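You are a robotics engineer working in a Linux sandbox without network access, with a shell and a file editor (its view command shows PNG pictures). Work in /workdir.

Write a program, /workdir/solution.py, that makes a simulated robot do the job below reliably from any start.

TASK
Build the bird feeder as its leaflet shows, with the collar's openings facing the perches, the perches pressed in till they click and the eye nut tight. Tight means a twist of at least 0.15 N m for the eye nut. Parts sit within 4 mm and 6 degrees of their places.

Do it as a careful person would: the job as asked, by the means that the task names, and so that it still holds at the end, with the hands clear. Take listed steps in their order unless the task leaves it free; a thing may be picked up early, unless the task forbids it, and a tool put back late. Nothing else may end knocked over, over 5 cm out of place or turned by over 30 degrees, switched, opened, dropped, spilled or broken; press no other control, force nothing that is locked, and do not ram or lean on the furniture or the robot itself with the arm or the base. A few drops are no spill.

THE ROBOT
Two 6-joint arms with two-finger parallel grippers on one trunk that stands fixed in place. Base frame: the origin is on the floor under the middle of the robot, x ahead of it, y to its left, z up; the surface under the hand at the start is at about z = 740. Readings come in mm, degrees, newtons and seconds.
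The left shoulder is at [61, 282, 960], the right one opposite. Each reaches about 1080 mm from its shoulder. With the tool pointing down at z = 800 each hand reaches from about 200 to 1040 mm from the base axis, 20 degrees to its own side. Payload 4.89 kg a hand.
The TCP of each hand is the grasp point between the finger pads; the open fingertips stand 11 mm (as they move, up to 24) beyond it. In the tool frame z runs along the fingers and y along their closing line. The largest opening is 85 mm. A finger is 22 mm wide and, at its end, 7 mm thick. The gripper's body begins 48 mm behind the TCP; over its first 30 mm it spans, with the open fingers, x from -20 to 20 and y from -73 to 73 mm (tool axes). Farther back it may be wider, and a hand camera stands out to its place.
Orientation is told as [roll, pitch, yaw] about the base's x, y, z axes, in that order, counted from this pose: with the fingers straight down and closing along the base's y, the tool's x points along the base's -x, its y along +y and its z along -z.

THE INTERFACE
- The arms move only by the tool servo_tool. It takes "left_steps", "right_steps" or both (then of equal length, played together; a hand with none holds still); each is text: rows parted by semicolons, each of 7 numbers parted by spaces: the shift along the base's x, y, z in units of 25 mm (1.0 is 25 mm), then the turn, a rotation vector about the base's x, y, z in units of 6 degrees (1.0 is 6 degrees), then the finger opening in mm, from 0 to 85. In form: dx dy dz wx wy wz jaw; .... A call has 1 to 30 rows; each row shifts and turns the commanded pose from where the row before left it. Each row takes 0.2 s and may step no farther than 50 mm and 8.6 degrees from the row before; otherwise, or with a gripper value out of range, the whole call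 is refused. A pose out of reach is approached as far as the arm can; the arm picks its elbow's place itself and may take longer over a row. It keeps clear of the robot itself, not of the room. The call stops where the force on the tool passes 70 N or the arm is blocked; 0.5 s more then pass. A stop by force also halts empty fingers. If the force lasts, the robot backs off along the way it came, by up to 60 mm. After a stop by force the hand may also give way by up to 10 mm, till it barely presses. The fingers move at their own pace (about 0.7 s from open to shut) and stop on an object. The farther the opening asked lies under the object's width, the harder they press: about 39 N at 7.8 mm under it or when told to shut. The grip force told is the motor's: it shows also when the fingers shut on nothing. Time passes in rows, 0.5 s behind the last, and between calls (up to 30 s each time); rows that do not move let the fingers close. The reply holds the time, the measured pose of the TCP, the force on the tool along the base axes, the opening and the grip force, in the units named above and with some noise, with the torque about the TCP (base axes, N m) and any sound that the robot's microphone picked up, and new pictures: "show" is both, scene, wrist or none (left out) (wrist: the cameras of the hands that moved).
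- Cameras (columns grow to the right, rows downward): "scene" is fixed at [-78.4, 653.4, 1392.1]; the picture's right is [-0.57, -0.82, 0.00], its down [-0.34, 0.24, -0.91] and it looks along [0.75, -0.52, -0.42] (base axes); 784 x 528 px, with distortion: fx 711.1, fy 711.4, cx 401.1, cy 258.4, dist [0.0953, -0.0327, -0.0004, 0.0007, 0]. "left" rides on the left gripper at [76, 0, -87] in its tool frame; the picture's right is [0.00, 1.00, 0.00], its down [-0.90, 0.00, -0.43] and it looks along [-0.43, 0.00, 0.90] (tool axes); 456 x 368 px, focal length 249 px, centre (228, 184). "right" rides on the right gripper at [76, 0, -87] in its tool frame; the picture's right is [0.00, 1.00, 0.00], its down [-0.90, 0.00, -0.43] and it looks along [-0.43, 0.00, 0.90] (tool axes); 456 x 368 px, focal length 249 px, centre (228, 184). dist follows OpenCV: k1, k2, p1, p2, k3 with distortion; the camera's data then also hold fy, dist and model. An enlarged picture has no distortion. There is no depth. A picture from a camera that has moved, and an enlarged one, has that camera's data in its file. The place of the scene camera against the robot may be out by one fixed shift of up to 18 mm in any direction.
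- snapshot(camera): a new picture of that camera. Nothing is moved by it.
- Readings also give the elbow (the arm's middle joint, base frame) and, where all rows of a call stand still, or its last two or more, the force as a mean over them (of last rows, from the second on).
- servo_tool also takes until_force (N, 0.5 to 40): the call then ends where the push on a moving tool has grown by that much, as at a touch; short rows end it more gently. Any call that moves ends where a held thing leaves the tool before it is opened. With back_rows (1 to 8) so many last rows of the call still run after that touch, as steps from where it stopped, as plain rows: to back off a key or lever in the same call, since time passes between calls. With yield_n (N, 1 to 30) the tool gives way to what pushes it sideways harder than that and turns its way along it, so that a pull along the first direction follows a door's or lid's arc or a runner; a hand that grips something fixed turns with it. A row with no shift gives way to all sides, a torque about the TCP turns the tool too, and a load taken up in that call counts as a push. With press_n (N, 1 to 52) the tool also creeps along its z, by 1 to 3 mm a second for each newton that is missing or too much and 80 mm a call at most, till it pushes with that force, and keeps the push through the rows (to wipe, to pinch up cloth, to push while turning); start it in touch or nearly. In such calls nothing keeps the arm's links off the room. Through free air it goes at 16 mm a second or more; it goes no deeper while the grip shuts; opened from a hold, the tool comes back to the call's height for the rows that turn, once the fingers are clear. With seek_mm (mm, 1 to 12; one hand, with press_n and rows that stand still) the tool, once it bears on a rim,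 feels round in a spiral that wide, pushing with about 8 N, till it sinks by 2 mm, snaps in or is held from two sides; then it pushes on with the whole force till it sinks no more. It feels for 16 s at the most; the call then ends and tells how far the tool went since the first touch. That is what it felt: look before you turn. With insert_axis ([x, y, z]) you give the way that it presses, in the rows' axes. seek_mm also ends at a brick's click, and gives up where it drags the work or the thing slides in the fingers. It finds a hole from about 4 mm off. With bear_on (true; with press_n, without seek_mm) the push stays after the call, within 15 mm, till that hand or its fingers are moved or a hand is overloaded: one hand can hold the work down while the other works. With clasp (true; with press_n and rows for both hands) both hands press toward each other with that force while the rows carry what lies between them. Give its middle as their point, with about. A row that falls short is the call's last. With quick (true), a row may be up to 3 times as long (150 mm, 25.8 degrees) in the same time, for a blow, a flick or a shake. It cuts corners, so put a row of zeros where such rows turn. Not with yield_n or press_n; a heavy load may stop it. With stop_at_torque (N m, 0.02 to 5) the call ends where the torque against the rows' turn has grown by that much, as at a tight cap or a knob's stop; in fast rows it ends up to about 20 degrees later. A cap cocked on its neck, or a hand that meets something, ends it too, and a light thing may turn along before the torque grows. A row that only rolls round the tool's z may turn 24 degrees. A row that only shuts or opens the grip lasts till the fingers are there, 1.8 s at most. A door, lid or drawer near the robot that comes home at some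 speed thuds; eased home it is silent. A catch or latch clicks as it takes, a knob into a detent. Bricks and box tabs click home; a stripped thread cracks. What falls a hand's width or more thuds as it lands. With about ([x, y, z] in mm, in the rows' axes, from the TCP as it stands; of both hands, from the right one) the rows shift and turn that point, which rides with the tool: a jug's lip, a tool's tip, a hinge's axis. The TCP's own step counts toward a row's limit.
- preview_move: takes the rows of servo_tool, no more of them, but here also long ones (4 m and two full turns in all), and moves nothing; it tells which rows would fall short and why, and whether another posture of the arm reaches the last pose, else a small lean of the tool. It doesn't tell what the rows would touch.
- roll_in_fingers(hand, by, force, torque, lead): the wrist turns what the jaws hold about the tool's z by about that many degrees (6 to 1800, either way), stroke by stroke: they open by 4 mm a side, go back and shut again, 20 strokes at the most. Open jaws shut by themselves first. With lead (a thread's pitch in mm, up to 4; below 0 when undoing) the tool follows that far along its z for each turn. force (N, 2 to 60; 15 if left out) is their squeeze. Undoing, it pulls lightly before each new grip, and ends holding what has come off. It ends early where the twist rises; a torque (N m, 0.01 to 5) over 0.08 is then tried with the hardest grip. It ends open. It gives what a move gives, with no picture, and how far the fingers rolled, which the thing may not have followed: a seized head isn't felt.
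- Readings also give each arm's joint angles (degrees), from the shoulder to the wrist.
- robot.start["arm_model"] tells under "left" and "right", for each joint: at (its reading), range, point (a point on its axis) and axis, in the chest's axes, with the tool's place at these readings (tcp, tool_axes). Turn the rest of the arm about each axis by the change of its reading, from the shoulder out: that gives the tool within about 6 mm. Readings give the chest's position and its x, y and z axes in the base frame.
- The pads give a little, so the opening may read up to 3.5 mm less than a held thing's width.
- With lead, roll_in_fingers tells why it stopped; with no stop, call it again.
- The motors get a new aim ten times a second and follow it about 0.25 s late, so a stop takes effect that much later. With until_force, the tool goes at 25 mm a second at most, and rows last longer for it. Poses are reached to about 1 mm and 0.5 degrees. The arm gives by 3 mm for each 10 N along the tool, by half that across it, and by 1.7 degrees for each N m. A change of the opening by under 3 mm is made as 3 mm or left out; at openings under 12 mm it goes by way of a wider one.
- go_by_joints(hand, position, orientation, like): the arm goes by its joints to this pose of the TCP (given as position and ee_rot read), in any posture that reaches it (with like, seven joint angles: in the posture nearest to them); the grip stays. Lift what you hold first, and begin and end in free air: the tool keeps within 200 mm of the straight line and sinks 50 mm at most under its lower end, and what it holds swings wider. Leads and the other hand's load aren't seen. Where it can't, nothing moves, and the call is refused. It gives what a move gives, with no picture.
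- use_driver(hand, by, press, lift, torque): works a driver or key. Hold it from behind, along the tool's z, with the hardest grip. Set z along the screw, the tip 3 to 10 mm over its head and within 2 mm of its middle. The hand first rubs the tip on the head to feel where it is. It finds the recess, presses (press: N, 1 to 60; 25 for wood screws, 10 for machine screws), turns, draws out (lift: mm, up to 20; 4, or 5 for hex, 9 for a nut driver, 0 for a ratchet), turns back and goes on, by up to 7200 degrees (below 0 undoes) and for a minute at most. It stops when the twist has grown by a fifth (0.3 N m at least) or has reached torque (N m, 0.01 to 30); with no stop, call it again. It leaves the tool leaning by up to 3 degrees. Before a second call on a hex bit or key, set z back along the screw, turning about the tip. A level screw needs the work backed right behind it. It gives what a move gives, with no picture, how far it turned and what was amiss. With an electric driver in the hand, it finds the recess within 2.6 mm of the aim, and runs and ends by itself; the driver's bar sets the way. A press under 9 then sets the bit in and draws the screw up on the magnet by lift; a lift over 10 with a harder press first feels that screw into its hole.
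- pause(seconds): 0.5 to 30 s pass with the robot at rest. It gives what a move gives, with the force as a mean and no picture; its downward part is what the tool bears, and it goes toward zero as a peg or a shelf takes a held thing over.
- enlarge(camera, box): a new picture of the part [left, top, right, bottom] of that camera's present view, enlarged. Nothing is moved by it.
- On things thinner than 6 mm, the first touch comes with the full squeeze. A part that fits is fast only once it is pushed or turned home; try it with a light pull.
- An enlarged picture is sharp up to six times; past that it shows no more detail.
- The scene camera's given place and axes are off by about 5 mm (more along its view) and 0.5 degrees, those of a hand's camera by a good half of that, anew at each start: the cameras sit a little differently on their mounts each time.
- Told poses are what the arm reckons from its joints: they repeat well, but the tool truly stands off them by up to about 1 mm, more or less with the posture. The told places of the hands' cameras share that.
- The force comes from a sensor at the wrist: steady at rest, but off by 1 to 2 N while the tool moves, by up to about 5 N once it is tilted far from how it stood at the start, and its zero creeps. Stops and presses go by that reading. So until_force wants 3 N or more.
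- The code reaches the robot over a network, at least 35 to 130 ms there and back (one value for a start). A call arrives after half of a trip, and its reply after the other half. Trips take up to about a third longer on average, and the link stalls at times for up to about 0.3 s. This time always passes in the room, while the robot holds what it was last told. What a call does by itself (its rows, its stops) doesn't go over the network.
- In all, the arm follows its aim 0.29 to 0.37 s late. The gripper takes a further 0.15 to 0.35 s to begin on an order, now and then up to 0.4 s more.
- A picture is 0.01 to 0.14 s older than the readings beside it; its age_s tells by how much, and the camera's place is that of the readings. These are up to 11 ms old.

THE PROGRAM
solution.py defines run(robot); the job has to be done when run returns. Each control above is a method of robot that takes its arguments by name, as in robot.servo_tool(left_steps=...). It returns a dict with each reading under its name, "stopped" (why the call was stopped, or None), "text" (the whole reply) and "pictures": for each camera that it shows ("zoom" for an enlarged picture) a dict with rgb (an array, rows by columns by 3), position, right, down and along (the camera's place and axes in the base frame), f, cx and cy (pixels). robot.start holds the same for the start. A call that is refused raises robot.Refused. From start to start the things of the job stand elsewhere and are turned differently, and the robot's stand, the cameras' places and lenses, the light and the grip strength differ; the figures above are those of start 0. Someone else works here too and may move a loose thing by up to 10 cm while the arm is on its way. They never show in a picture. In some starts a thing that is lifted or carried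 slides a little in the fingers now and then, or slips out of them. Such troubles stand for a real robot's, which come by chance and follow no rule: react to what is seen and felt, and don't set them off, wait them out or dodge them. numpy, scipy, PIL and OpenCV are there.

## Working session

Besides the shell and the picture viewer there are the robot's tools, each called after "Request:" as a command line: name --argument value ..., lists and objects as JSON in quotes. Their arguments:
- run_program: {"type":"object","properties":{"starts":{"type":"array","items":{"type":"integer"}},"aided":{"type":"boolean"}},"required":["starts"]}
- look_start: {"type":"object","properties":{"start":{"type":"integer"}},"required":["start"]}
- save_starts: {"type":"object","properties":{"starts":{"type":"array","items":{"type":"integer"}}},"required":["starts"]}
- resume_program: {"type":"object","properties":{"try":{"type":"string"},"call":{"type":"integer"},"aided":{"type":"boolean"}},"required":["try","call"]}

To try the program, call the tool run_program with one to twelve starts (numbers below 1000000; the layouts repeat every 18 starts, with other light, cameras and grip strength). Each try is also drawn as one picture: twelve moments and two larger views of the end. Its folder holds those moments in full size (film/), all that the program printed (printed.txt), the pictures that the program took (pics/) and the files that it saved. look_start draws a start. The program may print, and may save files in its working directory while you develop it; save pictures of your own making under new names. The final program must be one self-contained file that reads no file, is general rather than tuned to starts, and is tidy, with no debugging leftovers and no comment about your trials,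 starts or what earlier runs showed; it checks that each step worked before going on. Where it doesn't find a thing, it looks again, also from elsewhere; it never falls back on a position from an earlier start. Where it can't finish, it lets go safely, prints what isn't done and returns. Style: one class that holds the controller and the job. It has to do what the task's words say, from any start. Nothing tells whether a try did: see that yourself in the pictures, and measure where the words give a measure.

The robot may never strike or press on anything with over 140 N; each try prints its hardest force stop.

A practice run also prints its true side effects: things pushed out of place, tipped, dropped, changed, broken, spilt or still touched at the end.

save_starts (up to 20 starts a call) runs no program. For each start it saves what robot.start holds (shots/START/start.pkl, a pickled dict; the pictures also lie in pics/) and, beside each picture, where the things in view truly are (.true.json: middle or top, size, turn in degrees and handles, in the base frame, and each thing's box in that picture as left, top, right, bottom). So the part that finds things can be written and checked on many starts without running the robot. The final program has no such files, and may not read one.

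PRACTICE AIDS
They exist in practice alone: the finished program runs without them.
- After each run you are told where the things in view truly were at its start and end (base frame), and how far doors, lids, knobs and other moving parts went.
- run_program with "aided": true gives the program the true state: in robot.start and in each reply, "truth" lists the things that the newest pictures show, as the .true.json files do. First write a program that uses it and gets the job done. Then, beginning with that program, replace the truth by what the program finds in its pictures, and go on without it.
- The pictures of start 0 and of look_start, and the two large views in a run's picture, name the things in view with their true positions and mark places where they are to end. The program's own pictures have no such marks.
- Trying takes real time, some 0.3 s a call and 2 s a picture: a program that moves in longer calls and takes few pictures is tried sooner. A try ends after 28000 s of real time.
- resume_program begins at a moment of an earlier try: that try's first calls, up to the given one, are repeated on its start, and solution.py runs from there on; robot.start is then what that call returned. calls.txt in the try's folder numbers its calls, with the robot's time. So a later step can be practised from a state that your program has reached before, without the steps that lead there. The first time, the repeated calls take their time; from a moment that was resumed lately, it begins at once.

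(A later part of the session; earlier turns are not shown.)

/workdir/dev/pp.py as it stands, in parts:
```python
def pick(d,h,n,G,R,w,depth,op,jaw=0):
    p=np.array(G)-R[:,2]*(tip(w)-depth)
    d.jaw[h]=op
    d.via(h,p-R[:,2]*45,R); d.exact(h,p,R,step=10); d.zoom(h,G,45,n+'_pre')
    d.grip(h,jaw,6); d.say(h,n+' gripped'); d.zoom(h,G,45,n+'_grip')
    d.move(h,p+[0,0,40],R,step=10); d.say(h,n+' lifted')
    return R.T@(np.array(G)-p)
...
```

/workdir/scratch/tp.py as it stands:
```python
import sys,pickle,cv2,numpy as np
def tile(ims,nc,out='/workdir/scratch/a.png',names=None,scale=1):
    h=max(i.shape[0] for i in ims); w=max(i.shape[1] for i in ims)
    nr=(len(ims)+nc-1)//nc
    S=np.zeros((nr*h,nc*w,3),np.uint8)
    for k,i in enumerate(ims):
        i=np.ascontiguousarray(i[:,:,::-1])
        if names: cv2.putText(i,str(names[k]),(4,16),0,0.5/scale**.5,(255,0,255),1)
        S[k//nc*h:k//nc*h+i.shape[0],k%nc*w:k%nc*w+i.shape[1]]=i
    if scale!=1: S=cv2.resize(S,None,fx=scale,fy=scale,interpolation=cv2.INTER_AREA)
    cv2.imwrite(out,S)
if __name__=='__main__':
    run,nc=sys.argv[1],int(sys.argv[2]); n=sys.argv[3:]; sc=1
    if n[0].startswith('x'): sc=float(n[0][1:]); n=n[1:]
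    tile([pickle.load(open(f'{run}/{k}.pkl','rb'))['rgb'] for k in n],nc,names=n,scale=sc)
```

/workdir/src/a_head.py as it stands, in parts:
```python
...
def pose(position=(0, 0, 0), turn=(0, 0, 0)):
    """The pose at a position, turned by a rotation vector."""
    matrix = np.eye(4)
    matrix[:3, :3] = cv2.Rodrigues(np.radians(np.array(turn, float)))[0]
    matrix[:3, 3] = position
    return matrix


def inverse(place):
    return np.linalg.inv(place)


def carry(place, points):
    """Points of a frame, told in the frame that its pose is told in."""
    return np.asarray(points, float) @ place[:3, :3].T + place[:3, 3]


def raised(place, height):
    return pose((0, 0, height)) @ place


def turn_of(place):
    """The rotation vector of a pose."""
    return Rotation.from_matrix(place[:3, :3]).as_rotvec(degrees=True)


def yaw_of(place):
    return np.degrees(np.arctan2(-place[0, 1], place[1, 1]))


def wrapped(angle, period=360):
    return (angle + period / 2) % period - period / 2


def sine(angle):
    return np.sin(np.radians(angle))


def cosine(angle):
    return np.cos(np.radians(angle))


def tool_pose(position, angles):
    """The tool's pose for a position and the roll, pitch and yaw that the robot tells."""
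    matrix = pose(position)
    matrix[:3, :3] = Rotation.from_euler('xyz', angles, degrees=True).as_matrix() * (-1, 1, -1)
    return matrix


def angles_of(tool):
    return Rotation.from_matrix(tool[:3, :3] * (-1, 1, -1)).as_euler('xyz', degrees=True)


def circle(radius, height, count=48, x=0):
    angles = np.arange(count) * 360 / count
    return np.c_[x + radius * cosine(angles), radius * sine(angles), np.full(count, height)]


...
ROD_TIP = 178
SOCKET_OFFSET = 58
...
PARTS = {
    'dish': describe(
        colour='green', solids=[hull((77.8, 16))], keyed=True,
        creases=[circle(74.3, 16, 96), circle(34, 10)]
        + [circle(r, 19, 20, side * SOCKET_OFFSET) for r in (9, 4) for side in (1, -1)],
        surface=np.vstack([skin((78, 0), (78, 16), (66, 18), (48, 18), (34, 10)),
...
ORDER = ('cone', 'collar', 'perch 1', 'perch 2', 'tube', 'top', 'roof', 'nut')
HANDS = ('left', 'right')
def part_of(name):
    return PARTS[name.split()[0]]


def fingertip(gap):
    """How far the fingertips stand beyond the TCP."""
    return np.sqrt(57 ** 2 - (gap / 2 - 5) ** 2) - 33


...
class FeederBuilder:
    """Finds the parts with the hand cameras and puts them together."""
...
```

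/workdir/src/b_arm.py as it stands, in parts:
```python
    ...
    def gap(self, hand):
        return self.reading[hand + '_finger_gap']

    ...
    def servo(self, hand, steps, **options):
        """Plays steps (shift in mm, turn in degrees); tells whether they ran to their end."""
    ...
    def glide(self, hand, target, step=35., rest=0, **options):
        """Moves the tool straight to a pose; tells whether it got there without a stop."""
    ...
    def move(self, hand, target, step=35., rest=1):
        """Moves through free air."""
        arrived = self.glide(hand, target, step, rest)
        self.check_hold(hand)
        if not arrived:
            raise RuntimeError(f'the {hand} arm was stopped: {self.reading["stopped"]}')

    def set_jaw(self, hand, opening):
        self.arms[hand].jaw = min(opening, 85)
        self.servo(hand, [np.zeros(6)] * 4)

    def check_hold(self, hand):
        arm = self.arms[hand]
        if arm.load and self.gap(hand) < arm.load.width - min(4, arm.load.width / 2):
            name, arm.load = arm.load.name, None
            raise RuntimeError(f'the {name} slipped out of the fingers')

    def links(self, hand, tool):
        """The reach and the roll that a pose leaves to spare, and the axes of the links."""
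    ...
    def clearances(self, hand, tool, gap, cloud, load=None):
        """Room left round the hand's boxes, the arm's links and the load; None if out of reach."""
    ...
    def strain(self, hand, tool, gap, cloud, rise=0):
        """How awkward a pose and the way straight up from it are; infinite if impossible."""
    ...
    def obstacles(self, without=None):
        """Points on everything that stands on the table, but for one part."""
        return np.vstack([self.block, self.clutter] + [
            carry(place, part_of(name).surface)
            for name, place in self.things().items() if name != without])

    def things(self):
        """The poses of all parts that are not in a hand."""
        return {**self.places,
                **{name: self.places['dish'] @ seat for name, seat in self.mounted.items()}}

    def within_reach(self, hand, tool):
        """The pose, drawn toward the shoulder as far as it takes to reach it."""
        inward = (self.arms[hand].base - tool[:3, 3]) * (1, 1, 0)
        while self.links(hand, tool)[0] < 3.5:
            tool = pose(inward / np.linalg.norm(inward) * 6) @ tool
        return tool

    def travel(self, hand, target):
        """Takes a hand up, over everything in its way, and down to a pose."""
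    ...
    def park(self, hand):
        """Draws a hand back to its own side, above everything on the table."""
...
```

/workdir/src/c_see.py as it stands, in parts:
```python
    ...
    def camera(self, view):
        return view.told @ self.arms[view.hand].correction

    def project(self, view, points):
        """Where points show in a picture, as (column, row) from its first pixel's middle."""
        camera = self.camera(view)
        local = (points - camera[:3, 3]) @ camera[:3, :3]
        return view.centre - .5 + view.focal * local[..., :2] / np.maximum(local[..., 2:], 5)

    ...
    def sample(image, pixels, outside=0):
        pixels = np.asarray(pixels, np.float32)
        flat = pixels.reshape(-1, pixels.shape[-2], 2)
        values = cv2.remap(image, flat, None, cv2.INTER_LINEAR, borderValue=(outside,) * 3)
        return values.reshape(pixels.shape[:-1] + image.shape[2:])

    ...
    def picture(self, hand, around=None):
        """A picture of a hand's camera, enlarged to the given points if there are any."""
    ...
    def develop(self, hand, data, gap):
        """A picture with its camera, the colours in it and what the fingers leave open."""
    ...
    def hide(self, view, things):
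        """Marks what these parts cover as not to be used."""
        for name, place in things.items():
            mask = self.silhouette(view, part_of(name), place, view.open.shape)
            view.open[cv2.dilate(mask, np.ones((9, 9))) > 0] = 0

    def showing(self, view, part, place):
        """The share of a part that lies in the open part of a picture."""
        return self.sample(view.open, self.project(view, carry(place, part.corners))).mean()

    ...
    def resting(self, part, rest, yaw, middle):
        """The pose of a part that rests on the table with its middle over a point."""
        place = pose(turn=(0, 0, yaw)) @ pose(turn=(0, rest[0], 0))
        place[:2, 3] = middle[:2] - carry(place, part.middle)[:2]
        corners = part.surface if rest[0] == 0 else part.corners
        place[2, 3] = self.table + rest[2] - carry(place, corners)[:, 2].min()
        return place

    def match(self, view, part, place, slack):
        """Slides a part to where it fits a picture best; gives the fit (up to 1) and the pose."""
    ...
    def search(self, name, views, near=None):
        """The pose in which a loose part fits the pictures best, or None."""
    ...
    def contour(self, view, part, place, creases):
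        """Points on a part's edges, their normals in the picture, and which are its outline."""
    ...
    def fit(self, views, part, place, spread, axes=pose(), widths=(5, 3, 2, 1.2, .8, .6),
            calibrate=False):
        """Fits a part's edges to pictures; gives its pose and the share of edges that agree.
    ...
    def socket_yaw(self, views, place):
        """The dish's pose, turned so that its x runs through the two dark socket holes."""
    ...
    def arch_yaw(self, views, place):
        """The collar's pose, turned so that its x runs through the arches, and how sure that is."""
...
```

```bash
cd /workdir && cat > src/d_look.py <<'E'
    # ---- Looking

    def viewpoint(self, hand, point, distance, yaw, lean, name=None):
        """A free tool pose, near the wished yaw and lean, from which the camera sees a point."""
        arm, cloud = self.arms[hand], self.obstacles()
        others = self.obstacles(name) if name else np.empty((0, 3))
        others = others[others[:, 2] > point[2] + 10] - point
        yaw += np.degrees(np.arctan2(*(point - arm.base)[1::-1])) / 2
        options = sorted((abs(turn - yaw) / 40 + abs(tilt - lean) / 20 + 2 * (far - 1), turn, tilt, far)
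                         for turn in range(-120, 121, 15) for tilt in (0, 12, 25, 38)
                         for far in (1, 1.25, 1.6))
        best, least = None, np.inf
        for cost, turn, tilt, far in options:
            if cost > least:
                break
            tool = tool_pose((0, 0, 0), (0, -tilt, turn))
            ray = carry(tool, (-.2, 0, .98))
            tool[:3, 3] = point - ray * distance * far - carry(tool, arm.mount[:3, 3])
            room = self.clearances(hand, tool, 85, cloud)
            if room is None or room.min() < 25:
                continue
            in_sight = np.linalg.norm(np.cross(others, ray), axis=1) < 35
            cost += min(in_sight.sum() / 30, 2) + 10 / self.links(hand, tool)[0]
            if cost < least:
                best, least = tool, cost
        if best is None:
            raise RuntimeError(f'the {hand} camera finds no place to look from')
        return best

    def look(self, hand, point, distance, yaw, lean, name=None):
        self.arms[hand].jaw = 85
        self.travel(hand, self.viewpoint(hand, point, distance, yaw, lean, name))

    def survey(self, yaw=0):
        """Looks over the whole table for the parts that are loose and for what else stands there."""
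        views = []
        for hand, x, y in (('left', 760, 280), ('left', 950, 280), ('left', 760, 0),
                           ('right', 950, 0), ('right', 950, -300), ('right', 760, -300)):
            self.look(hand, np.array([x, y, self.table]), 390, yaw, 12 * (x > 900))
            views.append(self.picture(hand))
        ground = np.dstack([self.cells, np.full(self.room.shape, self.table)])
        bare = np.max([self.sample(view.colours['wood'] * view.open, self.project(view, ground))
                       for view in views], axis=0) > .6
        bare = cv2.morphologyEx(bare.astype(np.uint8), cv2.MORPH_OPEN, np.ones((3, 3)))
        top = cv2.morphologyEx(bare, cv2.MORPH_CLOSE, np.ones((19, 19)))
        self.room = top.astype(float)
        names = [name for name in ('dish',) + ORDER if name not in self.mounted]
        self.places = {name: place for name, place in self.places.items() if name == 'dish'}
        for name in names + names:
            place = self.search(name, views)
            if place is not None:
                self.places[name] = self.alike(name, place)
        for view in views:
            self.hide(view, self.things())
        seen = np.max([self.sample(view.open, self.project(view, ground)) for view in views], axis=0)
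        foreign = cv2.morphologyEx(((seen > .9) & (bare == 0)).astype(np.uint8), cv2.MORPH_OPEN,
                                   np.ones((2, 2)))
        self.room = 10 * cv2.distanceTransform(top & (1 - foreign), cv2.DIST_L2, 5)
        depth = 10 * cv2.distanceTransform(foreign, cv2.DIST_L2, 5)
        behind = (depth > 0) & (depth < 110) & (np.cumsum(bare, axis=0) > 5)
        behind &= np.indices(behind.shape).sum(0) % 2 == 0
        self.clutter = np.c_[self.cells[behind], self.table + 2 * depth[behind]]
        self.find_block()

    def alike(self, name, place):
        """Keeps the dish's yaw, which its outline does not show."""
        if name == 'dish' and name in self.places:
            return pose(place[:3, 3], (0, 0, yaw_of(self.places[name])))
        return place

    def find_block(self):
        """Notes where the block is, while both perches stand in it."""
        perches = [self.places.get(name) for name in ORDER if name.startswith('perch')]
        if all(place is not None and place[2, 2] > .9 for place in perches):
            first, second = (place[:3, 3] for place in perches)
            yaw = np.degrees(np.arctan2(*(second - first)[1::-1]))
            place = pose((*(first + second)[:2] / 2, self.table + 16), (0, 0, yaw))
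            self.block = carry(place, np.mgrid[-65:66:10, -25:26:10, :1].reshape(3, -1).T)

    def spot(self, hand, name):
        """Brings the places of a part and of its neighbours up to date from one picture."""
        view, found = self.picture(hand), False
        for other in sorted(self.places, key=lambda other: other != name):
            part, place = part_of(other), self.places[other]
            if other != name and self.showing(view, part, place) < .99:
                continue
            score, shifted = self.match(view, part, place, 6)
            if score < .6:
                better = self.search(other, [view], place[:3, 3])
                if better is not None and self.match(view, part, better, 1)[0] > score + .1:
                    self.places[other] = shifted = self.alike(other, better)
                    score = .6
            if other == name and score > .35:
                self.places[name], found = shifted, True
        self.find_block()
        return found

    def close_up(self, hand, name, place):
        """An enlarged picture of a part, without what other parts hide of it."""
        part = part_of(name)
        view = self.picture(hand, carry(place, part.corners))
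        eye = self.camera(view)[:3, 3]

        def distance(other, there):
            return np.linalg.norm(carry(there, part_of(other).middle) - eye)

        self.hide(view, {other: there for other, there in self.things().items()
                         if other not in (name, 'dish')
                         and (name == 'dish' or distance(other, there) < distance(name, place))})
        return view

    def measure(self, hand, name, angles=None, calibrate=False):
        """Finds the exact pose of a part on the table, with the hand that is to use it."""
        part, views = part_of(name), []
        if name not in self.places:
            self.survey()
        for yaw in (0, 45, -45):
            if name not in self.places:
                self.survey(yaw or 30)
                continue
            first = angles[0] if angles else (-40, 25) if name == 'collar' else (0, 0)
            self.look(hand, carry(self.places[name], part.middle), 190 + 1.5 * part.radius,
                      first[0] + yaw, first[1], name)
            if self.spot(hand, name):
                break
            if yaw:
                del self.places[name]
        else:
            raise RuntimeError(f'the {name} is not to be seen')
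        place = self.places[name]
        upright = place[2, 2] > .9
        if not angles:
            angles = [first] + [(40, 25)] * (name == 'collar' or part.flat or not upright)
        axes = pose(turn=(0, 0, yaw_of(place)))
        spread = ((6, 6, 8 if calibrate else 1, .15, .15, 8) if upright
                  else (6, 6, 1.5, 12 * part.flat + .1, 2, 8))
        for yaw, lean in angles:
            if views:
                self.look(hand, carry(place, part.middle), 190 + 1.5 * part.radius, yaw, lean, name)
            views.append(self.close_up(hand, name, place))
            if name == 'dish' and len(views) == 1:
                place = self.fit(views, part, place, spread, axes, (5, 3, 2.1))[0]
                place = self.socket_yaw(views, place)
            place, agreeing = self.fit(views, part, place, spread, axes,
                                       calibrate=calibrate and len(views) > 1)
        if agreeing < .35:
            raise RuntimeError(f'the {name} does not look as expected')
        if name == 'collar' and upright:
            place, sureness = self.arch_yaw(views, place)
            if sureness < .1:
                raise RuntimeError('the arches of the collar are not to be seen')
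        self.places[name] = place

    def calibrate(self):
        """Finds from views of the dish how each camera sits, and how high the table is."""
        heights = []
        for hand in HANDS:
            self.persist(self.measure, hand, 'dish', [(-55, 0), (-35, 38), (35, 38), (55, 0)], True)
            heights.append(self.places['dish'][2, 3])
        change = np.mean(heights) - self.table
        self.table += change
        self.places = {name: place if name == 'dish' else raised(place, change)
                       for name, place in self.places.items()}

    def follow_dish(self, hand):
        """Measures the dish again from where the hand is; tells how far it has moved."""
        arm, part, before = self.arms[hand], PARTS['dish'], self.places['dish']
        view = self.close_up(hand, 'dish', before)
        if arm.load:
            self.hide(view, {arm.load.name: view.tool @ arm.load.grip})
        place, agreeing = self.fit([view], part, before, (4, 4, .7, .1, .1, 4))
        if agreeing < .4:
            raise RuntimeError('the dish is not where it was')
        self.places['dish'] = place
        return np.linalg.norm((place - before)[:2, 3])

    def follow_load(self, hand):
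        """Measures how the held part sits in the fingers."""
        load = self.arms[hand].load
        part = part_of(load.name)
        view = self.picture(hand, carry(self.measured(hand) @ load.grip, part.corners))
        place, agreeing = self.fit([view], part, view.tool @ load.grip, (1.5, .3, 1.5, .5, 3, .5),
                                   view.tool)
        if agreeing > .3:
            load.grip = inverse(view.tool) @ place

E
cat > src/e_plan.py <<'E'
    # ---- Planning

    def opening(self, name, place):
        """The width across which a part is gripped as it lies, and the opening to come with."""
        width = part_of(name).width
        if place[2, 2] < .9:
            width = {'nut': 25, 'perch': 60}.get(name.split()[0], width)
        return width, min(width + 24, 85)

    def grasps(self, name, place):
        """Tool poses that take a part as it lies, each with a cost and the height to come from."""
        part, (width, opening) = part_of(name), self.opening(name, place)
        axis, top = place[:3, 2], carry(place, part.surface)[:, 2].max()
        if axis[2] > .9:
            yaws = yaw_of(place) + np.array([90, -90]) if part.flat else np.arange(-150, 151, 15)
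            options = [(.4 * rank, yaw, lean) for yaw in yaws for rank, lean in enumerate(part.leans)]
        else:
            heading = np.degrees(np.arctan2(axis[1], axis[0]))
            options = [(0, heading + turn, lean) for turn in (0, 180)
                       for lean in (-50, -44, -36, -20, 0, 20, 36, 44)]
        for cost, yaw, lean in options:
            corner = 11 * sine(abs(lean))
            if axis[2] > .9:
                depth = part.depth
                point = carry(place, (0, 0, part.floor + depth * cosine(lean) + corner))
            else:
                point = carry(place, (0, 0, part.waist))
                headroom = point[2] - self.table - 1.8 - corner
                depth = np.clip(headroom / cosine(lean), 5, 9)
                point[2] += max(depth * cosine(lean) - headroom, 0)
            tool = tool_pose(point, (0, -lean, wrapped(yaw))) @ pose((0, 0, depth - fingertip(width)))
            yield cost, tool, top + 12 - (point[2] - depth * cosine(lean) - corner)

    def holding(self, name, grip, goal):
        """The tool pose that holds a part at a goal. On the table it may be left to tip upright."""
        tool = goal @ inverse(grip)
        _, pitch, yaw = angles_of(tool)
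        up = tool[2, :3]
        lean = np.degrees(np.arctan2(-up[0], -up[2]))
        allowed = np.clip(lean, -48, 44)
        if lean == allowed:
            return tool
        if abs(lean - allowed) > 28 or name != 'nut':
            return None
        tool = tool_pose((0, 0, 0), (0, -allowed, yaw))
        place = tool @ grip
        tool[:3, 3] = goal[:3, 3] - (*place[:2, 3], carry(place, part_of(name).corners)[:, 2].min())
        lowest = carry(tool, [(x, 0, fingertip(25)) for x in (-11, 11)])[:, 2].min()
        return raised(tool, max(self.table + 1.5 - lowest, 0))

    def plan(self, name, place, goals, hands=HANDS):
        """The easiest way to take a part from a pose to one of the goals, or None.

        A goal is a cost, a pose of the part and the height from which it is lowered there.
        """
        width, opening = self.opening(name, place)
        cloud, best, known = self.obstacles(name), None, {}
        picks = [(cost + self.strain(hand, tool, opening, cloud, rise), hand, tool, rise)
                 for cost, tool, rise in self.grasps(name, place) for hand in hands]
        for cost, hand, tool, rise in sorted(picks, key=lambda pick: pick[0]):
            grip = inverse(tool) @ place
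            for extra, goal, drop in goals:
                if cost + extra >= (best.cost if best else np.inf):
                    continue
                there = self.holding(name, grip, goal)
                if there is None:
                    continue
                key = (hand, *np.round(np.r_[there[:3, 3] / 2, angles_of(there)]))
                if key not in known:
                    known[key] = self.strain(hand, there, self.letting_go(name, width), cloud, drop)
                total = cost + extra + known[key] + abs(yaw_of(there) - yaw_of(tool)) / 150
                if total < (best.cost if best else np.inf):
                    best = SimpleNamespace(cost=total, hand=hand, tool=tool, rise=rise, goal=goal,
                                           drop=drop)
        return best

    @staticmethod
    def letting_go(name, width):
        """The opening with which a part is let go."""
        return width + (8 if name.startswith('perch') else 14)

    def seats(self, name):
        """The goals that are a part's place in the feeder."""
        part, dish = part_of(name), self.places['dish']
        drop = part.entry - part.seat + (25 if part.entry == ROD_TIP else 35)
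        places = [dish @ pose((0, 0, part.seat))]
        if name.startswith('perch'):
            taken = [seat[0, 3] for other, seat in self.mounted.items() if other.startswith('perch')]
            places = [places[0] @ pose((x, 0, 0)) for x in (SOCKET_OFFSET, -SOCKET_OFFSET)
                      if not any(x * other > 0 for other in taken)]
        yaws = yaw_of(dish) + np.array([0, 180]) if part.keyed else np.arange(-180, 180, 15)
        return [(0, pose(place[:3, 3], (0, 0, yaw)), drop) for place in places for yaw in yaws]

    def mounting(self, name, place, hands=HANDS):
        """The easiest way to take a part from a pose straight to its place in the feeder."""
        if place[2, 2] < .9 and not name.startswith('perch'):
            return None
        if name == 'nut':
            hands = [hand for hand in hands if self.screwing_room(hand, self.places['dish']) > 8]
        return self.plan(name, place, self.seats(name), hands)

    def screwing_room(self, hand, dish):
        """The reach that an arm has to spare with its tool upright over the rod."""
        return self.links(hand, tool_pose(carry(dish, (0, 0, ROD_TIP + 60)), (0, 0, 0)))[0]

    def free_spots(self, name):
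        """Points of the table where a part has room, each with how much."""
        part = part_of(name)
        spots = self.cells[self.room > part.radius + 25]
        cloud = self.obstacles(name)[::3, :2]
        room = np.array([np.linalg.norm(cloud - spot, axis=1).min() for spot in spots]) - part.radius
        return np.c_[spots, np.full(len(spots), self.table)], room

    def staging(self, name):
        """A way to set a part down on the table so that it is easier to take."""
        part, place = part_of(name), self.places[name]
        spots, room = self.free_spots(name)
        users = [hand for hand in HANDS
                 if name != 'nut' or self.screwing_room(hand, self.places['dish']) > 8]
        distances = np.array([np.linalg.norm(spots - self.arms[hand].base, axis=1) for hand in users])
        costs = (np.linalg.norm(spots - place[:3, 3], axis=1) / 250 + 40 / np.clip(room, 1, 90)
                 + np.maximum(distances.min(0) - 790, 0) / 40
                 + np.maximum(distances.max(0) - 870, 0) / 80)
        chosen = []
        for index in np.argsort(costs):
            if room[index] > 25 and len(chosen) < 8 and all(
                    np.linalg.norm(spots[index] - spot) > 50 for spot in chosen):
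                chosen.append(spots[index])
        for spot in chosen:
            yaws = np.arange(-180, 180, 15 if place[2, 2] > .9 else 30)
            goals = [(0, pose(spot, (0, 0, yaw)), 25) for yaw in yaws]
            if part.keyed or part.flat:
                ways = [self.mounting(name, goal) for _, goal, _ in goals[:len(goals) // 2:2]]
                ways = [way for way in ways for _ in range(2)][:len(goals) // 2] * 2
                goals = [(way.cost, *goal[1:]) for way, goal in zip(ways, goals) if way]
            elif not self.mounting(name, goals[0][1]):
                continue
            way = self.plan(name, place, goals)
            if way:
                return way
        if place[2, 2] < .9:
            rest = (np.degrees(np.arccos(place[2, 2])), 0, 0)
            return self.plan(name, place, [
                (rank / 2 + abs(yaw - 180) / 30, self.resting(part, rest, yaw, spot), 25)
                for rank, spot in enumerate(chosen) for yaw in range(120, 241, 15)])
        return None

    def dish_cost(self, dish):
        """How awkward it would be to build the feeder with the dish at a pose."""
        room = max(self.screwing_room(hand, dish) for hand in HANDS)
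        if room < 20:
            return np.inf
        places, mounted = dict(self.places), dict(self.mounted)
        self.places['dish'], cost = dish, 0
        self.places.pop('collar', None)
        self.mounted['collar'] = pose((0, 0, PARTS['collar'].seat))
        for name in ORDER:
            if name.startswith('perch') and name in self.places and cost < np.inf:
                way = self.mounting(name, self.places[name])
                cost += way.cost if way else np.inf
                if way:
                    del self.places[name]
                    self.mounted[name] = inverse(dish) @ way.goal
        self.places, self.mounted = places, mounted
        return cost

    def dish_moving(self):
        """A way to move the dish, no more than needed, to where the arms can finish the feeder."""
        dish = self.places['dish']
        spots, room = self.free_spots('dish')
        options = [(np.linalg.norm(spot - dish[:3, 3]) / 40 + abs(turn) / 30 + 10 / spare, turn, spot)
                   for spot, spare in zip(spots, room) for turn in (0, -25, 25, -50, 50, -75, 75)
                   if spare > 12 and (spot[:2] % 20 == 0).all()]
        for _, turn, spot in sorted(options, key=lambda option: option[0])[:400]:
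            goal = pose(spot, (0, 0, yaw_of(dish) + turn))
            if self.dish_cost(goal) < 12:
                way = self.plan('dish', dish, [(0, goal, 15)])
                if way:
                    return way
        return None

E
cat > src/f_job.py <<'E'
    # ---- Handling

    def take(self, name, way):
        """Grips a part that has just been measured, and lifts it."""
        hand, part, place = way.hand, part_of(name), self.places[name]
        arm, (width, opening) = self.arms[hand], self.opening(name, place)
        arm.jaw = opening
        self.travel(hand, raised(way.tool, way.rise))
        view = self.close_up(hand, name, place)
        seen, agreeing = self.fit([view], part, place, (3, 3, .5, .2, .2, 2))
        if agreeing < .25 or np.linalg.norm((seen - place)[:3, 3]) > 3:
            raise RuntimeError(f'the {name} is not where it was')
        if not self.glide(hand, way.tool, 5, 1, until_force=7):
            if np.linalg.norm((self.measured(hand) - way.tool)[:3, 3]) > 3:
                raise RuntimeError(f'the fingers met something on the way to the {name}')
        self.set_jaw(hand, 0)
        self.set_jaw(hand, 0)
        if not width - min(4.5, width / 2) < self.gap(hand) < width + 3:
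            raise RuntimeError(f'the fingers did not get hold of the {name}')
        grip = inverse(self.measured(hand)) @ place
        grip[1, 3] -= carry(grip, (0, 0, part.floor))[1]
        arm.load = SimpleNamespace(name=name, grip=grip, width=self.gap(hand))
        self.move(hand, raised(arm.aim, 8 if name == 'dish' else 18), 6)
        self.places[name + ' '] = self.places.pop(name)
        del self.places[name + ' ']

    def lower(self, hand, tool, beyond=3):
        """Lowers the tool to a pose till it touches; tells how far above the pose it stayed."""
        arm = self.arms[hand]
        free = self.measured(hand)[2, 3] - tool[2, 3] < 14 or self.glide(
            hand, raised(tool, 6), 4, until_force=6)
        if free:
            self.glide(hand, raised(tool, -beyond), 1.5, 1, until_force=4)
        self.check_hold(hand)
        arm.aim[:3, 3] = self.measured(hand)[:3, 3]
        return arm.aim[2, 3] - tool[2, 3]

    def let_go(self, hand, rise):
        """Opens the fingers and lifts them clear."""
        arm = self.arms[hand]
        load, arm.load = arm.load, None
        self.set_jaw(hand, self.letting_go(load.name, load.width))
        self.move(hand, raised(arm.aim, rise), 15, 2)

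    def set_down(self, name, way):
        """Sets the held part down on the table."""
        hand, part = way.hand, part_of(name)
        load = self.arms[hand].load
        tool = self.holding(name, load.grip, way.goal)
        self.travel(hand, raised(tool, way.drop))
        self.lower(hand, tool)
        place = self.measured(hand) @ load.grip
        rest = min(part.rests, key=lambda rest: abs(cosine(rest[0]) - way.goal[2, 2]))
        self.places[name] = self.resting(part, rest, yaw_of(place), carry(place, part.middle))
        top = carry(self.places[name], part.surface)[:, 2].max()
        self.let_go(hand, top + 40 - tool[2, 3])

    def insert(self, name, way):
        """Lowers the held part to its place in the feeder, feeling for the way if it is stopped."""
        hand, part = way.hand, part_of(name)
        arm, seat = self.arms[hand], inverse(self.places['dish']) @ way.goal
        self.travel(hand, raised(way.goal @ inverse(arm.load.grip), way.drop))
        self.follow_load(hand)
        self.follow_dish(hand)
        goal = self.places['dish'] @ seat
        tool = pose(goal[:3, 3], (0, 0, yaw_of(goal))) @ inverse(arm.load.grip)
        if np.linalg.norm(turn_of(tool @ inverse(arm.aim))) < 1.2:
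            tool[:3, :3] = arm.aim[:3, :3]
        self.move(hand, raised(tool, part.entry - part.seat + 6), 10)
        held = (self.measured(hand)[:3, :3] @ arm.load.grip[:3, 3])
        tool[:3, 3] = goal[:3, 3] - held
        self.move(hand, raised(tool, part.entry - part.seat + 4), 10)
        offsets = [(0, 0, 0)] + [point for radius, count in ((1.4, 6), (2.8, 10))
                                 for point in circle(radius, 0, count)]
        for offset in offsets:
            aim = pose(offset) @ tool
            if offset is not offsets[0]:
                self.move(hand, raised(arm.aim, 4), 4, 0)
                self.move(hand, raised(aim, arm.aim[2, 3] - aim[2, 3]), 4)
            short = self.lower(hand, aim)
            print(f'   {name}: offset {np.round(offset, 1)} short {short:.1f}', self.force(hand))
            if short < 2.5:
                return seat
        raise RuntimeError(f'the {name} does not go in')

    def press(self, hand, limit):
        """Presses straight down till a click is heard or the force reaches a limit."""
        arm, start = self.arms[hand], self.measured(hand)[2, 3]
        self.sounds.clear()
        for _ in range(40):
            self.glide(hand, raised(arm.aim, -1.2), 1.2, 2)
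            force = self.force(hand)[2]
            print('   press', round(self.measured(hand)[2, 3] - start, 1), self.force(hand), self.sounds[-1])
            if any('snap' in sound or 'click' in sound for sound in self.sounds):
                return True
            if force > limit or start - self.measured(hand)[2, 3] > 6:
                break
        return False

    def click_home(self, name, hand):
        """Presses a perch home: in the grip, and if that is too weak, with the fingertips."""
        arm = self.arms[hand]
        clicked = self.press(hand, 20)
        self.move(hand, raised(self.measured(hand), 0), 3)
        self.let_go(hand, 45)
        if clicked:
            return
        place = self.places['dish'] @ self.mounted[name]
        bar, cloud = carry(place, (0, 0, 36)), self.obstacles(name)
        options = [(self.strain(hand, tool, 0, cloud, 30) + lean / 8, hand, tool)
                   for yaw in range(-150, 151, 10) for lean in (6, 12, 18, 25)
                   for tool in [tool_pose(bar, (0, -lean, yaw)) @ pose((0, 0, -fingertip(0)))]]
        cost, hand, tool = min(options, key=lambda option: option[0])
        if cost == np.inf:
            raise RuntimeError(f'the {name} cannot be pressed')
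        arm.jaw = 0
        self.travel(hand, raised(tool, 15))
        self.lower(hand, tool, 4)
        clicked = self.press(hand, 52)
        self.move(hand, raised(self.measured(hand), 30), 10)
        if not clicked:
            raise RuntimeError(f'the {name} does not click')

    def screw(self, hand):
        """Turns the nut down by half turns, pressing so that the feeder does not turn along."""
        arm = self.arms[hand]
        bearing = np.degrees(np.arctan2(*(self.places['dish'][:3, 3] - arm.base)[1::-1]))
        start = self.measured(hand)[2, 3]
        for stroke in range(20):
            yaw = yaw_of(arm.aim)
            angle = min(yaw - bearing + 130, 180) if stroke == 0 else 180
            count = int(angle / 7.5) + 1
            free = self.servo(hand, [(0, 0, 0, 0, 0, -angle / count)] * count, press_n=8,
                              stop_at_torque=.12)
            arm.aim = self.measured(hand)
            print('   stroke', stroke, round(arm.aim[2, 3] - start, 1), self.force(hand),
                  self.reading[hand + '_wrist_torque'], self.reading[hand + '_ee_rot'], self.gap(hand),
                  self.reading['stopped'], self.sounds[-1])
            if not free:
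                break
            self.set_jaw(hand, 42)
            self.move(hand, tool_pose(arm.aim[:3, 3] + (0, 0, 1), (0, 0, yaw_of(arm.aim) + 180)))
            self.set_jaw(hand, 0)
            self.set_jaw(hand, 0)
        for _ in range(12):
            self.servo(hand, [(0, 0, 0, 0, 0, -1)] * 3 + [np.zeros(6)] * 2, press_n=12)
            torque = self.reading[hand + '_wrist_torque']
            print('   tight', self.force(hand), torque, self.reading[hand + '_ee_rot'], self.gap(hand),
                  self.sounds[-1])
            if torque[2] > .3:
                break
        arm.aim = self.measured(hand)
        self.let_go(hand, 50)

    # ---- The job

    def persist(self, step, *arguments, tries=4):
        """Runs a step again, after clearing the hands, as long as something gets in its way."""
        for left in reversed(range(tries)):
            try:
                return step(*arguments)
            except RuntimeError as trouble:
                print(f'Trouble: {trouble}.')
                self.clear_hands()
                if not left:
                    raise

    def clear_hands(self):
        """Puts down what a hand holds and lifts the fingers clear."""
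        for hand, arm in self.arms.items():
            if arm.load:
                raise NotImplementedError('holding')
            if arm.aim[2, 3] < self.table + 240:
                self.set_jaw(hand, max(arm.jaw, self.gap(hand) + 10))
                self.glide(hand, self.within_reach(
                    hand, raised(arm.aim, self.table + 240 - arm.aim[2, 3])), 20)

    def decide(self, name, planner):
        """Plans a move of a part, and plans it again once the hand has had a close look."""
        if name not in self.places:
            self.survey()
        if name not in self.places:
            raise RuntimeError(f'the {name} is not to be seen')
        way, measured = planner(), []
        for _ in HANDS:
            hand = way.hand if way else min(HANDS, key=lambda hand: np.linalg.norm(
                self.places[name][:3, 3] - self.arms[hand].base))
            if hand in measured:
                break
            self.measure(hand, name)
            way, measured = planner(), measured + [hand]
        if not way:
            raise RuntimeError(f'the arms find no way to take the {name}')
        return way

    def place_dish(self):
        """Moves the dish if the arms could not finish the feeder where it stands."""
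        if self.dish_cost(self.places['dish']) > 12:
            way = self.decide('dish', self.dish_moving)
            self.take('dish', way)
            self.set_down('dish', way)
            self.measure(way.hand, 'dish')

    def mount(self, name):
        """Takes a part, by way of the table if it has to be gripped anew, and fits it."""
        def planner():
            way = self.mounting(name, self.places[name])
            if way and way.cost < 9:
                return SimpleNamespace(**vars(way), final=True)
            other = None if name.startswith('perch') else self.staging(name)
            if other and not (way and other.cost > way.cost):
                return SimpleNamespace(**vars(other), final=False)
            return way and SimpleNamespace(**vars(way), final=True)

        for _ in range(5):
            way = self.decide(name, planner)
            self.take(name, way)
            if way.final:
                break
            self.set_down(name, way)
        else:
            raise RuntimeError(f'the {name} cannot be gripped as it has to be')
        self.mounted[name] = self.insert(name, way)
        if name.startswith('perch'):
            self.click_home(name, way.hand)
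        elif name == 'nut':
            self.screw(way.hand)
        else:
            self.let_go(way.hand, way.drop)

    def build(self):
        try:
            self.survey()
            self.calibrate()
            self.persist(self.place_dish)
            for name in ORDER:
                self.persist(self.mount, name, tries=6)
                print(f'Fitted the {name}.')
            print('The feeder is built.')
        except RuntimeError:
            print('Not done:', ', '.join(name for name in ORDER if name not in self.mounted))
        for hand in HANDS:
            self.park(hand)


def run(robot):
    FeederBuilder(robot).build()
E
cat > build.sh <<'E'
#!/bin/sh
# build.sh [hook.py]: main.py from src/, solution.py = main.py (+ hook)
cd /workdir && cat src/a_head.py src/b_arm.py src/c_see.py src/d_look.py src/e_plan.py src/f_job.py > main.py && cat main.py "$@" > solution.py && python3 -c "import solution" && wc -l main.py
E
chmod +x build.sh && ./build.sh
cat > scratch/off.py <<'E'
import sys,json,glob,pickle,time
sys.path.insert(0,'/workdir'); sys.path.insert(0,'/workdir/scratch')
from main import *
from tp import tile
np.set_printoptions(precision=2,suppress=True,linewidth=200)
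NAMES={'feeder dish':'dish','seed cone':'cone','port collar':'collar','perch':'perch','seed tube':'tube','tube top':'top','rain roof':'roof','eye nut':'nut'}
def start(s): return pickle.load(open(f'/workdir/shots/{s}/start.pkl','rb'))
def builder(s): return FeederBuilder(SimpleNamespace(start=start(s)))
def truth(s):
    T={}
    for f in glob.glob(f'/workdir/shots/{s}/pics/*.true.json'):
        d=json.load(open(f)); L=d if isinstance(d,list) else d.get('things',d)
        for t in L:
            if t['name'] in NAMES: T[(NAMES[t['name']],t['centre'][0],t['centre'][1])]=t
    return T
def places(b,s):
    P={};k=0
    for (n,x,y),t in truth(s).items():
        part=PARTS[n]; m=np.array([x,y,0.])
        if n=='perch': k+=1; P['perch %d'%k]=b.resting(part,part.rests[0],t['yaw'],m)
        elif n=='nut': P[n]=b.resting(part,part.rests[1],t['yaw']-90,m)
        else: P[n]=b.resting(part,part.rests[0],t['yaw'] if part.keyed else 0,m)
    return P
def draw(b,view,rgb,things,s=1,creases=True):
    im=cv2.resize(rgb,None,fx=s,fy=s,interpolation=cv2.INTER_CUBIC)
    op=cv2.resize(view.open,None,fx=s,fy=s)>.5; im[~op]=im[~op]*.6+np.array([0,0,100])
    for n,T in things.items():
        X=b.contour(view,part_of(n),T,creases)[0]
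        for u in b.project(view,X): cv2.circle(im,tuple(np.round(((u+.5)*s-.5)*8).astype(int)),6,(255,0,255),-1,cv2.LINE_AA,3)
    return im
E
cat > scratch/t_detect.py <<'E'
from off import *
ims=[]
for s in range(18):
    b=builder(s); P=places(b,s); st=start(s)
    views=[b.develop(h,st['pictures'][h],85) for h in HANDS]
    t=time.time(); out=[]
    for n in ('dish',)+ORDER:
        T=b.search(n,views)
        vis=max(b.showing(v,part_of(n),P[n]) for v in views)
        if T is None: out.append(f'{n}:None(v{vis:.1f})'); continue
        b.places[n]=T; m=carry(T,part_of(n).middle)
        e=min(np.linalg.norm(m-carry(P[k],part_of(k).middle)) for k in P if part_of(k) is part_of(n))
        sc=max(b.match(v,part_of(n),T,5)[0] for v in views)
        out.append(f'{n}:{e:.0f}/{sc:.2f}'+('' if vis>.99 else f'(v{vis:.1f})')+('L' if T[2,2]<.9 else ''))
    print(s,'%.1fs'%(time.time()-t),*out)
    if s<6: ims+=[draw(b,v,st['pictures'][v.hand]['rgb'],b.places,1,False) for v in views]
tile(ims,4,scale=.85)
E
cd scratch && python3 t_detect.py
```

```text
1337 main.py
0 1.9s dish:288/0.43(v0.6) cone:311/0.51(v0.0)L collar:12/0.65L perch 1:26/0.45L perch 2:30/0.44L tube:4/0.79 top:3/0.80 roof:5/0.78 nut:4/0.71L
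1 1.5s dish:1/0.74(v0.9) cone:2/0.71 collar:2/0.53(v0.9) perch 1:None(v1.0) perch 2:None(v0.6) tube:29/0.44(v0.7)L top:3/0.54 roof:4/0.79 nut:11/0.47(v0.8)L
2 1.8s dish:5/0.72(v0.9) cone:329/0.50(v0.2)L collar:2/0.67 perch 1:31/0.48L perch 2:17/0.43 tube:475/0.42(v0.3)L top:310/0.45(v0.5) roof:None(v0.5) nut:None(v1.0)
3 1.7s dish:287/0.43(v0.6) cone:0/0.78 collar:10/0.66L perch 1:37/0.48L perch 2:33/0.48L tube:379/0.47(v0.6)L top:250/0.46(v0.5) roof:5/0.79 nut:6/0.59L
4 1.7s dish:385/0.42(v0.6) cone:4/0.80 collar:147/0.60L perch 1:30/0.42L perch 2:32/0.41L tube:3/0.69 top:0/0.83 roof:5/0.79 nut:2/0.63L
5 1.5s dish:3/0.47(v0.8) cone:5/0.80 collar:None(v0.6) perch 1:36/0.42L perch 2:31/0.41L tube:519/0.36(v0.5)L top:None(v0.5) roof:7/0.39(v0.9) nut:3/0.59L
6 1.6s dish:279/0.44(v0.6) cone:2/0.83L collar:3/0.61 perch 1:31/0.35L perch 2:None(v1.0) tube:4/0.78 top:2/0.82 roof:4/0.81 nut:2/0.65L
7 1.6s dish:233/0.44(v0.6) cone:1/0.81 collar:318/0.57(v0.1)L perch 1:39/0.41(v0.5)L perch 2:11/0.36 tube:9/0.82 top:1/0.81 roof:6/0.85 nut:17/0.48L
8 1.9s dish:275/0.43(v0.5) cone:2/0.83 collar:7/0.64 perch 1:35/0.44L perch 2:32/0.43L tube:537/0.36(v0.5)L top:5/0.84 roof:4/0.84 nut:None(v0.5)
9 1.6s dish:257/0.46(v0.4) cone:2/0.81 collar:230/0.58(v0.7)L perch 1:30/0.40L perch 2:35/0.38L tube:4/0.60 top:4/0.84 roof:2/0.91 nut:11/0.48(v1.0)L
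10 1.5s dish:311/0.42(v0.6) cone:164/0.47(v0.0)L collar:3/0.62 perch 1:48/0.39L perch 2:41/0.37L tube:None(v0.5) top:None(v0.2) roof:3/0.81 nut:None(v1.0)
11 1.7s dish:270/0.40(v0.8) cone:2/0.76 collar:11/0.65L perch 1:8/0.34 perch 2:None(v0.7) tube:644/0.38(v0.5)L top:2/0.82 roof:6/0.74(v1.0) nut:1/0.69L
12 2.0s dish:8/0.47(v0.8) cone:6/0.80L collar:None(v0.0) perch 1:32/0.51L perch 2:11/0.40(v0.7) tube:38/0.55(v0.8)L top:None(v0.0) roof:8/0.75 nut:8/0.75L
13 1.8s dish:266/0.44(v0.8) cone:2/0.84 collar:3/0.65 perch 1:25/0.58L perch 2:27/0.55L tube:4/0.79 top:0/0.83 roof:3/0.78 nut:2/0.73L
14 1.6s dish:378/0.45(v0.3) cone:1/0.82 collar:1/0.71 perch 1:26/0.46L perch 2:27/0.45L tube:25/0.41(v0.6)L top:5/0.83 roof:5/0.79 nut:2/0.60L
15 1.8s dish:4/0.52(v0.8) cone:25/0.49(v0.9)L collar:10/0.66L perch 1:36/0.46L perch 2:6/0.42 tube:2/0.76 top:243/0.37(v0.3) roof:3/0.64 nut:187/0.60L
16 1.6s dish:1/0.41(v0.7) cone:None(v0.0) collar:3/0.60 perch 1:31/0.49L perch 2:38/0.46L tube:1/0.82 top:2/0.82 roof:None(v0.3) nut:None(v0.9)
17 1.7s dish:4/0.82 cone:298/0.46(v0.0)L collar:None(v0.5) perch 1:46/0.36L perch 2:None(v0.1) tube:464/0.39(v0.0) top:None(v0.6) roof:None(v0.1) nut:4/0.67L
```

View /workdir/scratch/a.png

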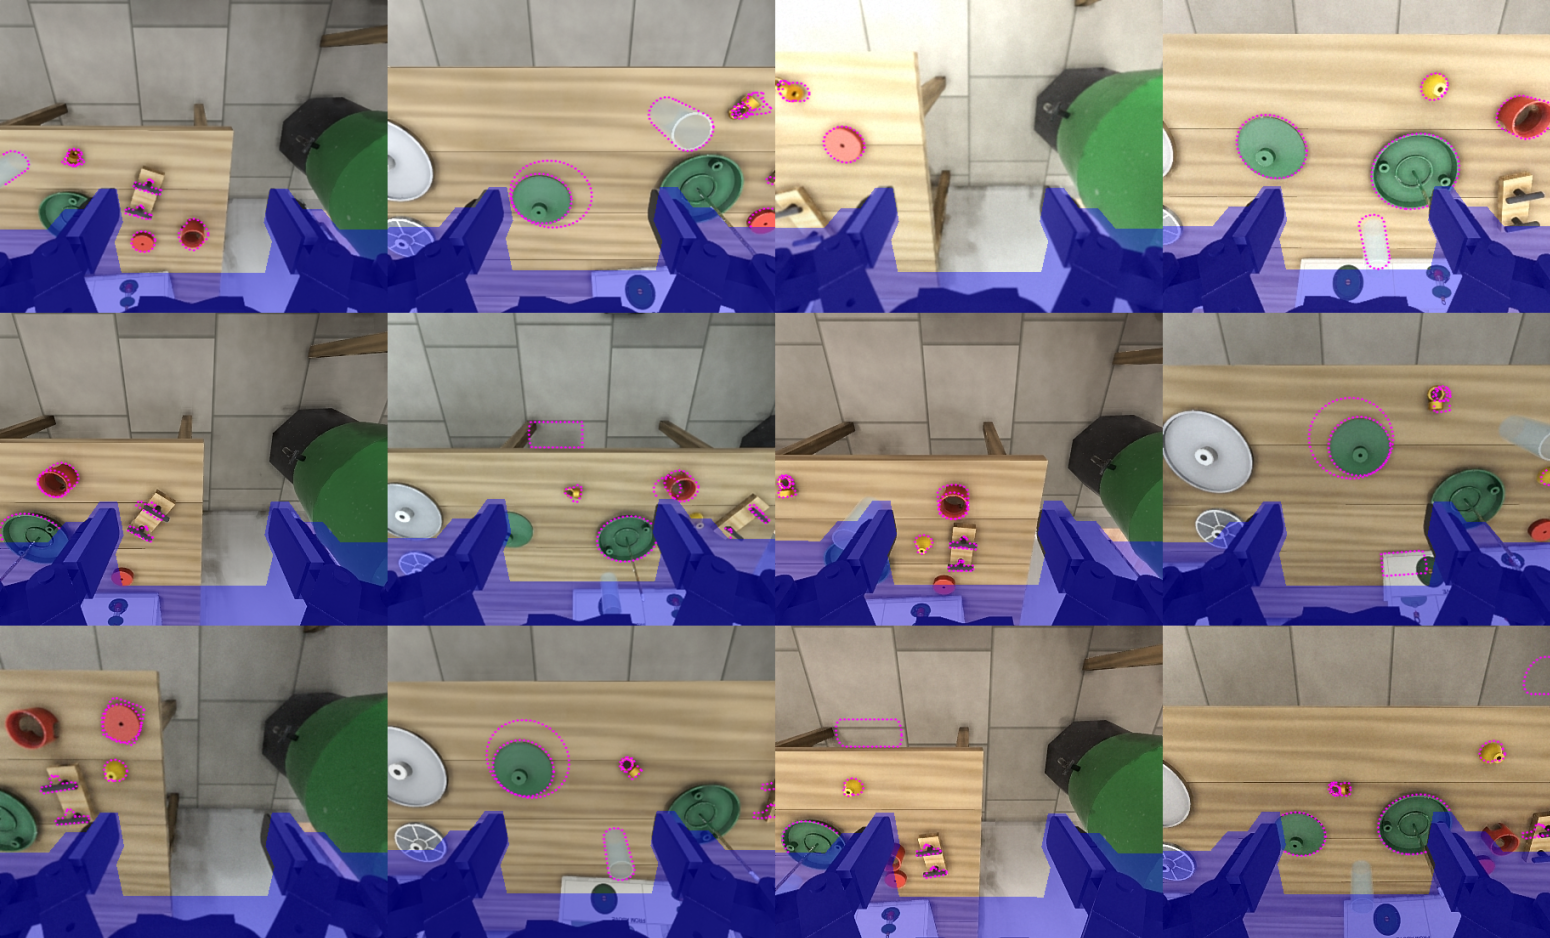

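```bash
cd /workdir && cat > scratch/t_plan.py <<'E'
from off import *
import main
def fmt(way):
    return '%s[%.1f p(%d,%d)]'%(way.hand[0],way.cost,angles_of(way.tool)[2],-angles_of(way.tool)[1])
for s in ([int(a) for a in sys.argv[1:]] or range(18)):
    b=builder(s); b.places=places(b,s); b.find_block()
    top=((b.cells[...,0]>615)&(b.cells[...,0]<1080)&(b.cells[...,1]>-560)&(b.cells[...,1]<370)).astype(np.uint8)
    b.room=10*cv2.distanceTransform(top,cv2.DIST_L2,5)
    t=time.time(); out=['dishcost %.1f'%b.dish_cost(b.places['dish'])]
    if b.dish_cost(b.places['dish'])>12:
        w=b.dish_moving()
        if w: out.append('DISH %s d%.0f t%.0f c%.1f'%(fmt(w),np.linalg.norm((w.goal-b.places['dish'])[:2,3]),wrapped(yaw_of(w.goal)-yaw_of(b.places['dish'])),b.dish_cost(w.goal))); b.places['dish']=w.goal
        else: out.append('DISH FAIL')
    for n in ORDER:
        o=n+':'
        for k in range(4):
            w=b.mounting(n,b.places[n])
            if w and (w.cost<9 or n.startswith('perch')): o+=fmt(w); break
            v=None if n.startswith('perch') else b.staging(n)
            if not v: o+='FAIL' if not w else fmt(w); break
            o+='S'+fmt(v)+'d%.0f>'%np.linalg.norm((v.goal-b.places[n])[:2,3]); b.places[n]=v.goal
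        out.append(o)
        if w: b.mounted[n]=inverse(b.places['dish'])@w.goal
        del b.places[n]
    print(s,'%.0fs'%(time.time()-t),*out,flush=True)
E
cd scratch && timeout 550 python3 t_plan.py
```

```text
0 15s dishcost inf DISH r[0.9 p(0,37)] d13 t0 c6.0 cone:r[3.7 p(45,43)] collar:FAIL perch 1:r[2.7 p(69,38)] perch 2:r[2.9 p(69,29)] tube:r[1.8 p(14,38)] top:FAIL roof:r[1.3 p(15,20)] nut:Sr[4.9 p(151,-20)]d12>Sr[5.5 p(14,35)]d20>r[2.3 p(29,0)]
1 13s dishcost inf DISH FAIL cone:r[3.0 p(0,42)] collar:r[2.4 p(45,43)] perch 1:r[4.2 p(104,29)] perch 2:FAIL tube:r[2.0 p(14,38)] top:r[1.5 p(15,24)] roof:r[1.2 p(0,19)] nut:Sr[4.1 p(72,36)]d12>r[1.1 p(29,0)]
2 4s dishcost inf DISH r[0.5 p(14,38)] d16 t0 c5.1 cone:r[3.5 p(0,42)] collar:r[2.6 p(59,42)] perch 1:r[2.6 p(53,30)] perch 2:r[2.5 p(53,30)] tube:r[2.2 p(14,38)] top:FAIL roof:r[1.2 p(0,19)] nut:Sr[4.6 p(-81,-44)]d8>r[1.8 p(59,0)]
3 4s dishcost inf DISH r[0.8 p(14,38)] d21 t0 c8.6 cone:r[3.8 p(0,42)] collar:r[2.7 p(-14,42)] perch 1:r[3.2 p(83,29)] perch 2:r[5.4 p(83,29)] tube:r[1.8 p(14,38)] top:FAIL roof:r[1.2 p(0,19)] nut:Sr[4.2 p(3,36)]d4>r[2.1 p(59,0)]
4 2s dishcost inf DISH r[0.6 p(14,38)] d34 t0 c10.2 cone:r[3.4 p(0,42)] collar:r[2.4 p(45,43)] perch 1:r[4.0 p(95,30)] perch 2:r[6.2 p(95,30)] tube:r[1.8 p(14,38)] top:r[1.6 p(30,24)] roof:r[1.2 p(0,19)] nut:Sr[4.7 p(53,36)]d30>r[1.5 p(29,0)]
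5 5s dishcost inf DISH FAIL cone:r[3.1 p(14,42)] collar:r[3.3 p(14,42)] perch 1:FAIL perch 2:FAIL tube:r[2.0 p(14,38)] top:FAIL roof:r[1.3 p(0,19)] nut:Sr[4.9 p(-74,-43)]d16>r[2.1 p(59,0)]
6 3s dishcost inf DISH r[0.7 p(14,38)] d34 t0 c7.9 cone:r[3.1 p(14,42)] collar:r[2.0 p(14,42)] perch 1:r[3.8 p(105,30)] perch 2:r[4.1 p(105,38)] tube:r[1.9 p(14,38)] top:r[1.5 p(15,24)] roof:r[1.2 p(0,19)] nut:Sr[4.2 p(18,0)]d49>Sr[5.2 p(0,36)]d14>r[1.8 p(29,0)]Traceback (most recent call last):
  File "/workdir/scratch/t_plan.py", line 19, in <module>
    v=None if n.startswith('perch') else b.staging(n)
                                         ~~~~~~~~~^^^
  File "/workdir/main.py", line 1031, in staging
    + np.maximum(distances.min(0) - 790, 0) / 40
                 ~~~~~~~~~~~~~^^^
    return umr_minimum(a, axis, None, out, keepdims, initial, where)
ValueError: zero-size array to reduction operation minimum which has no identity
```

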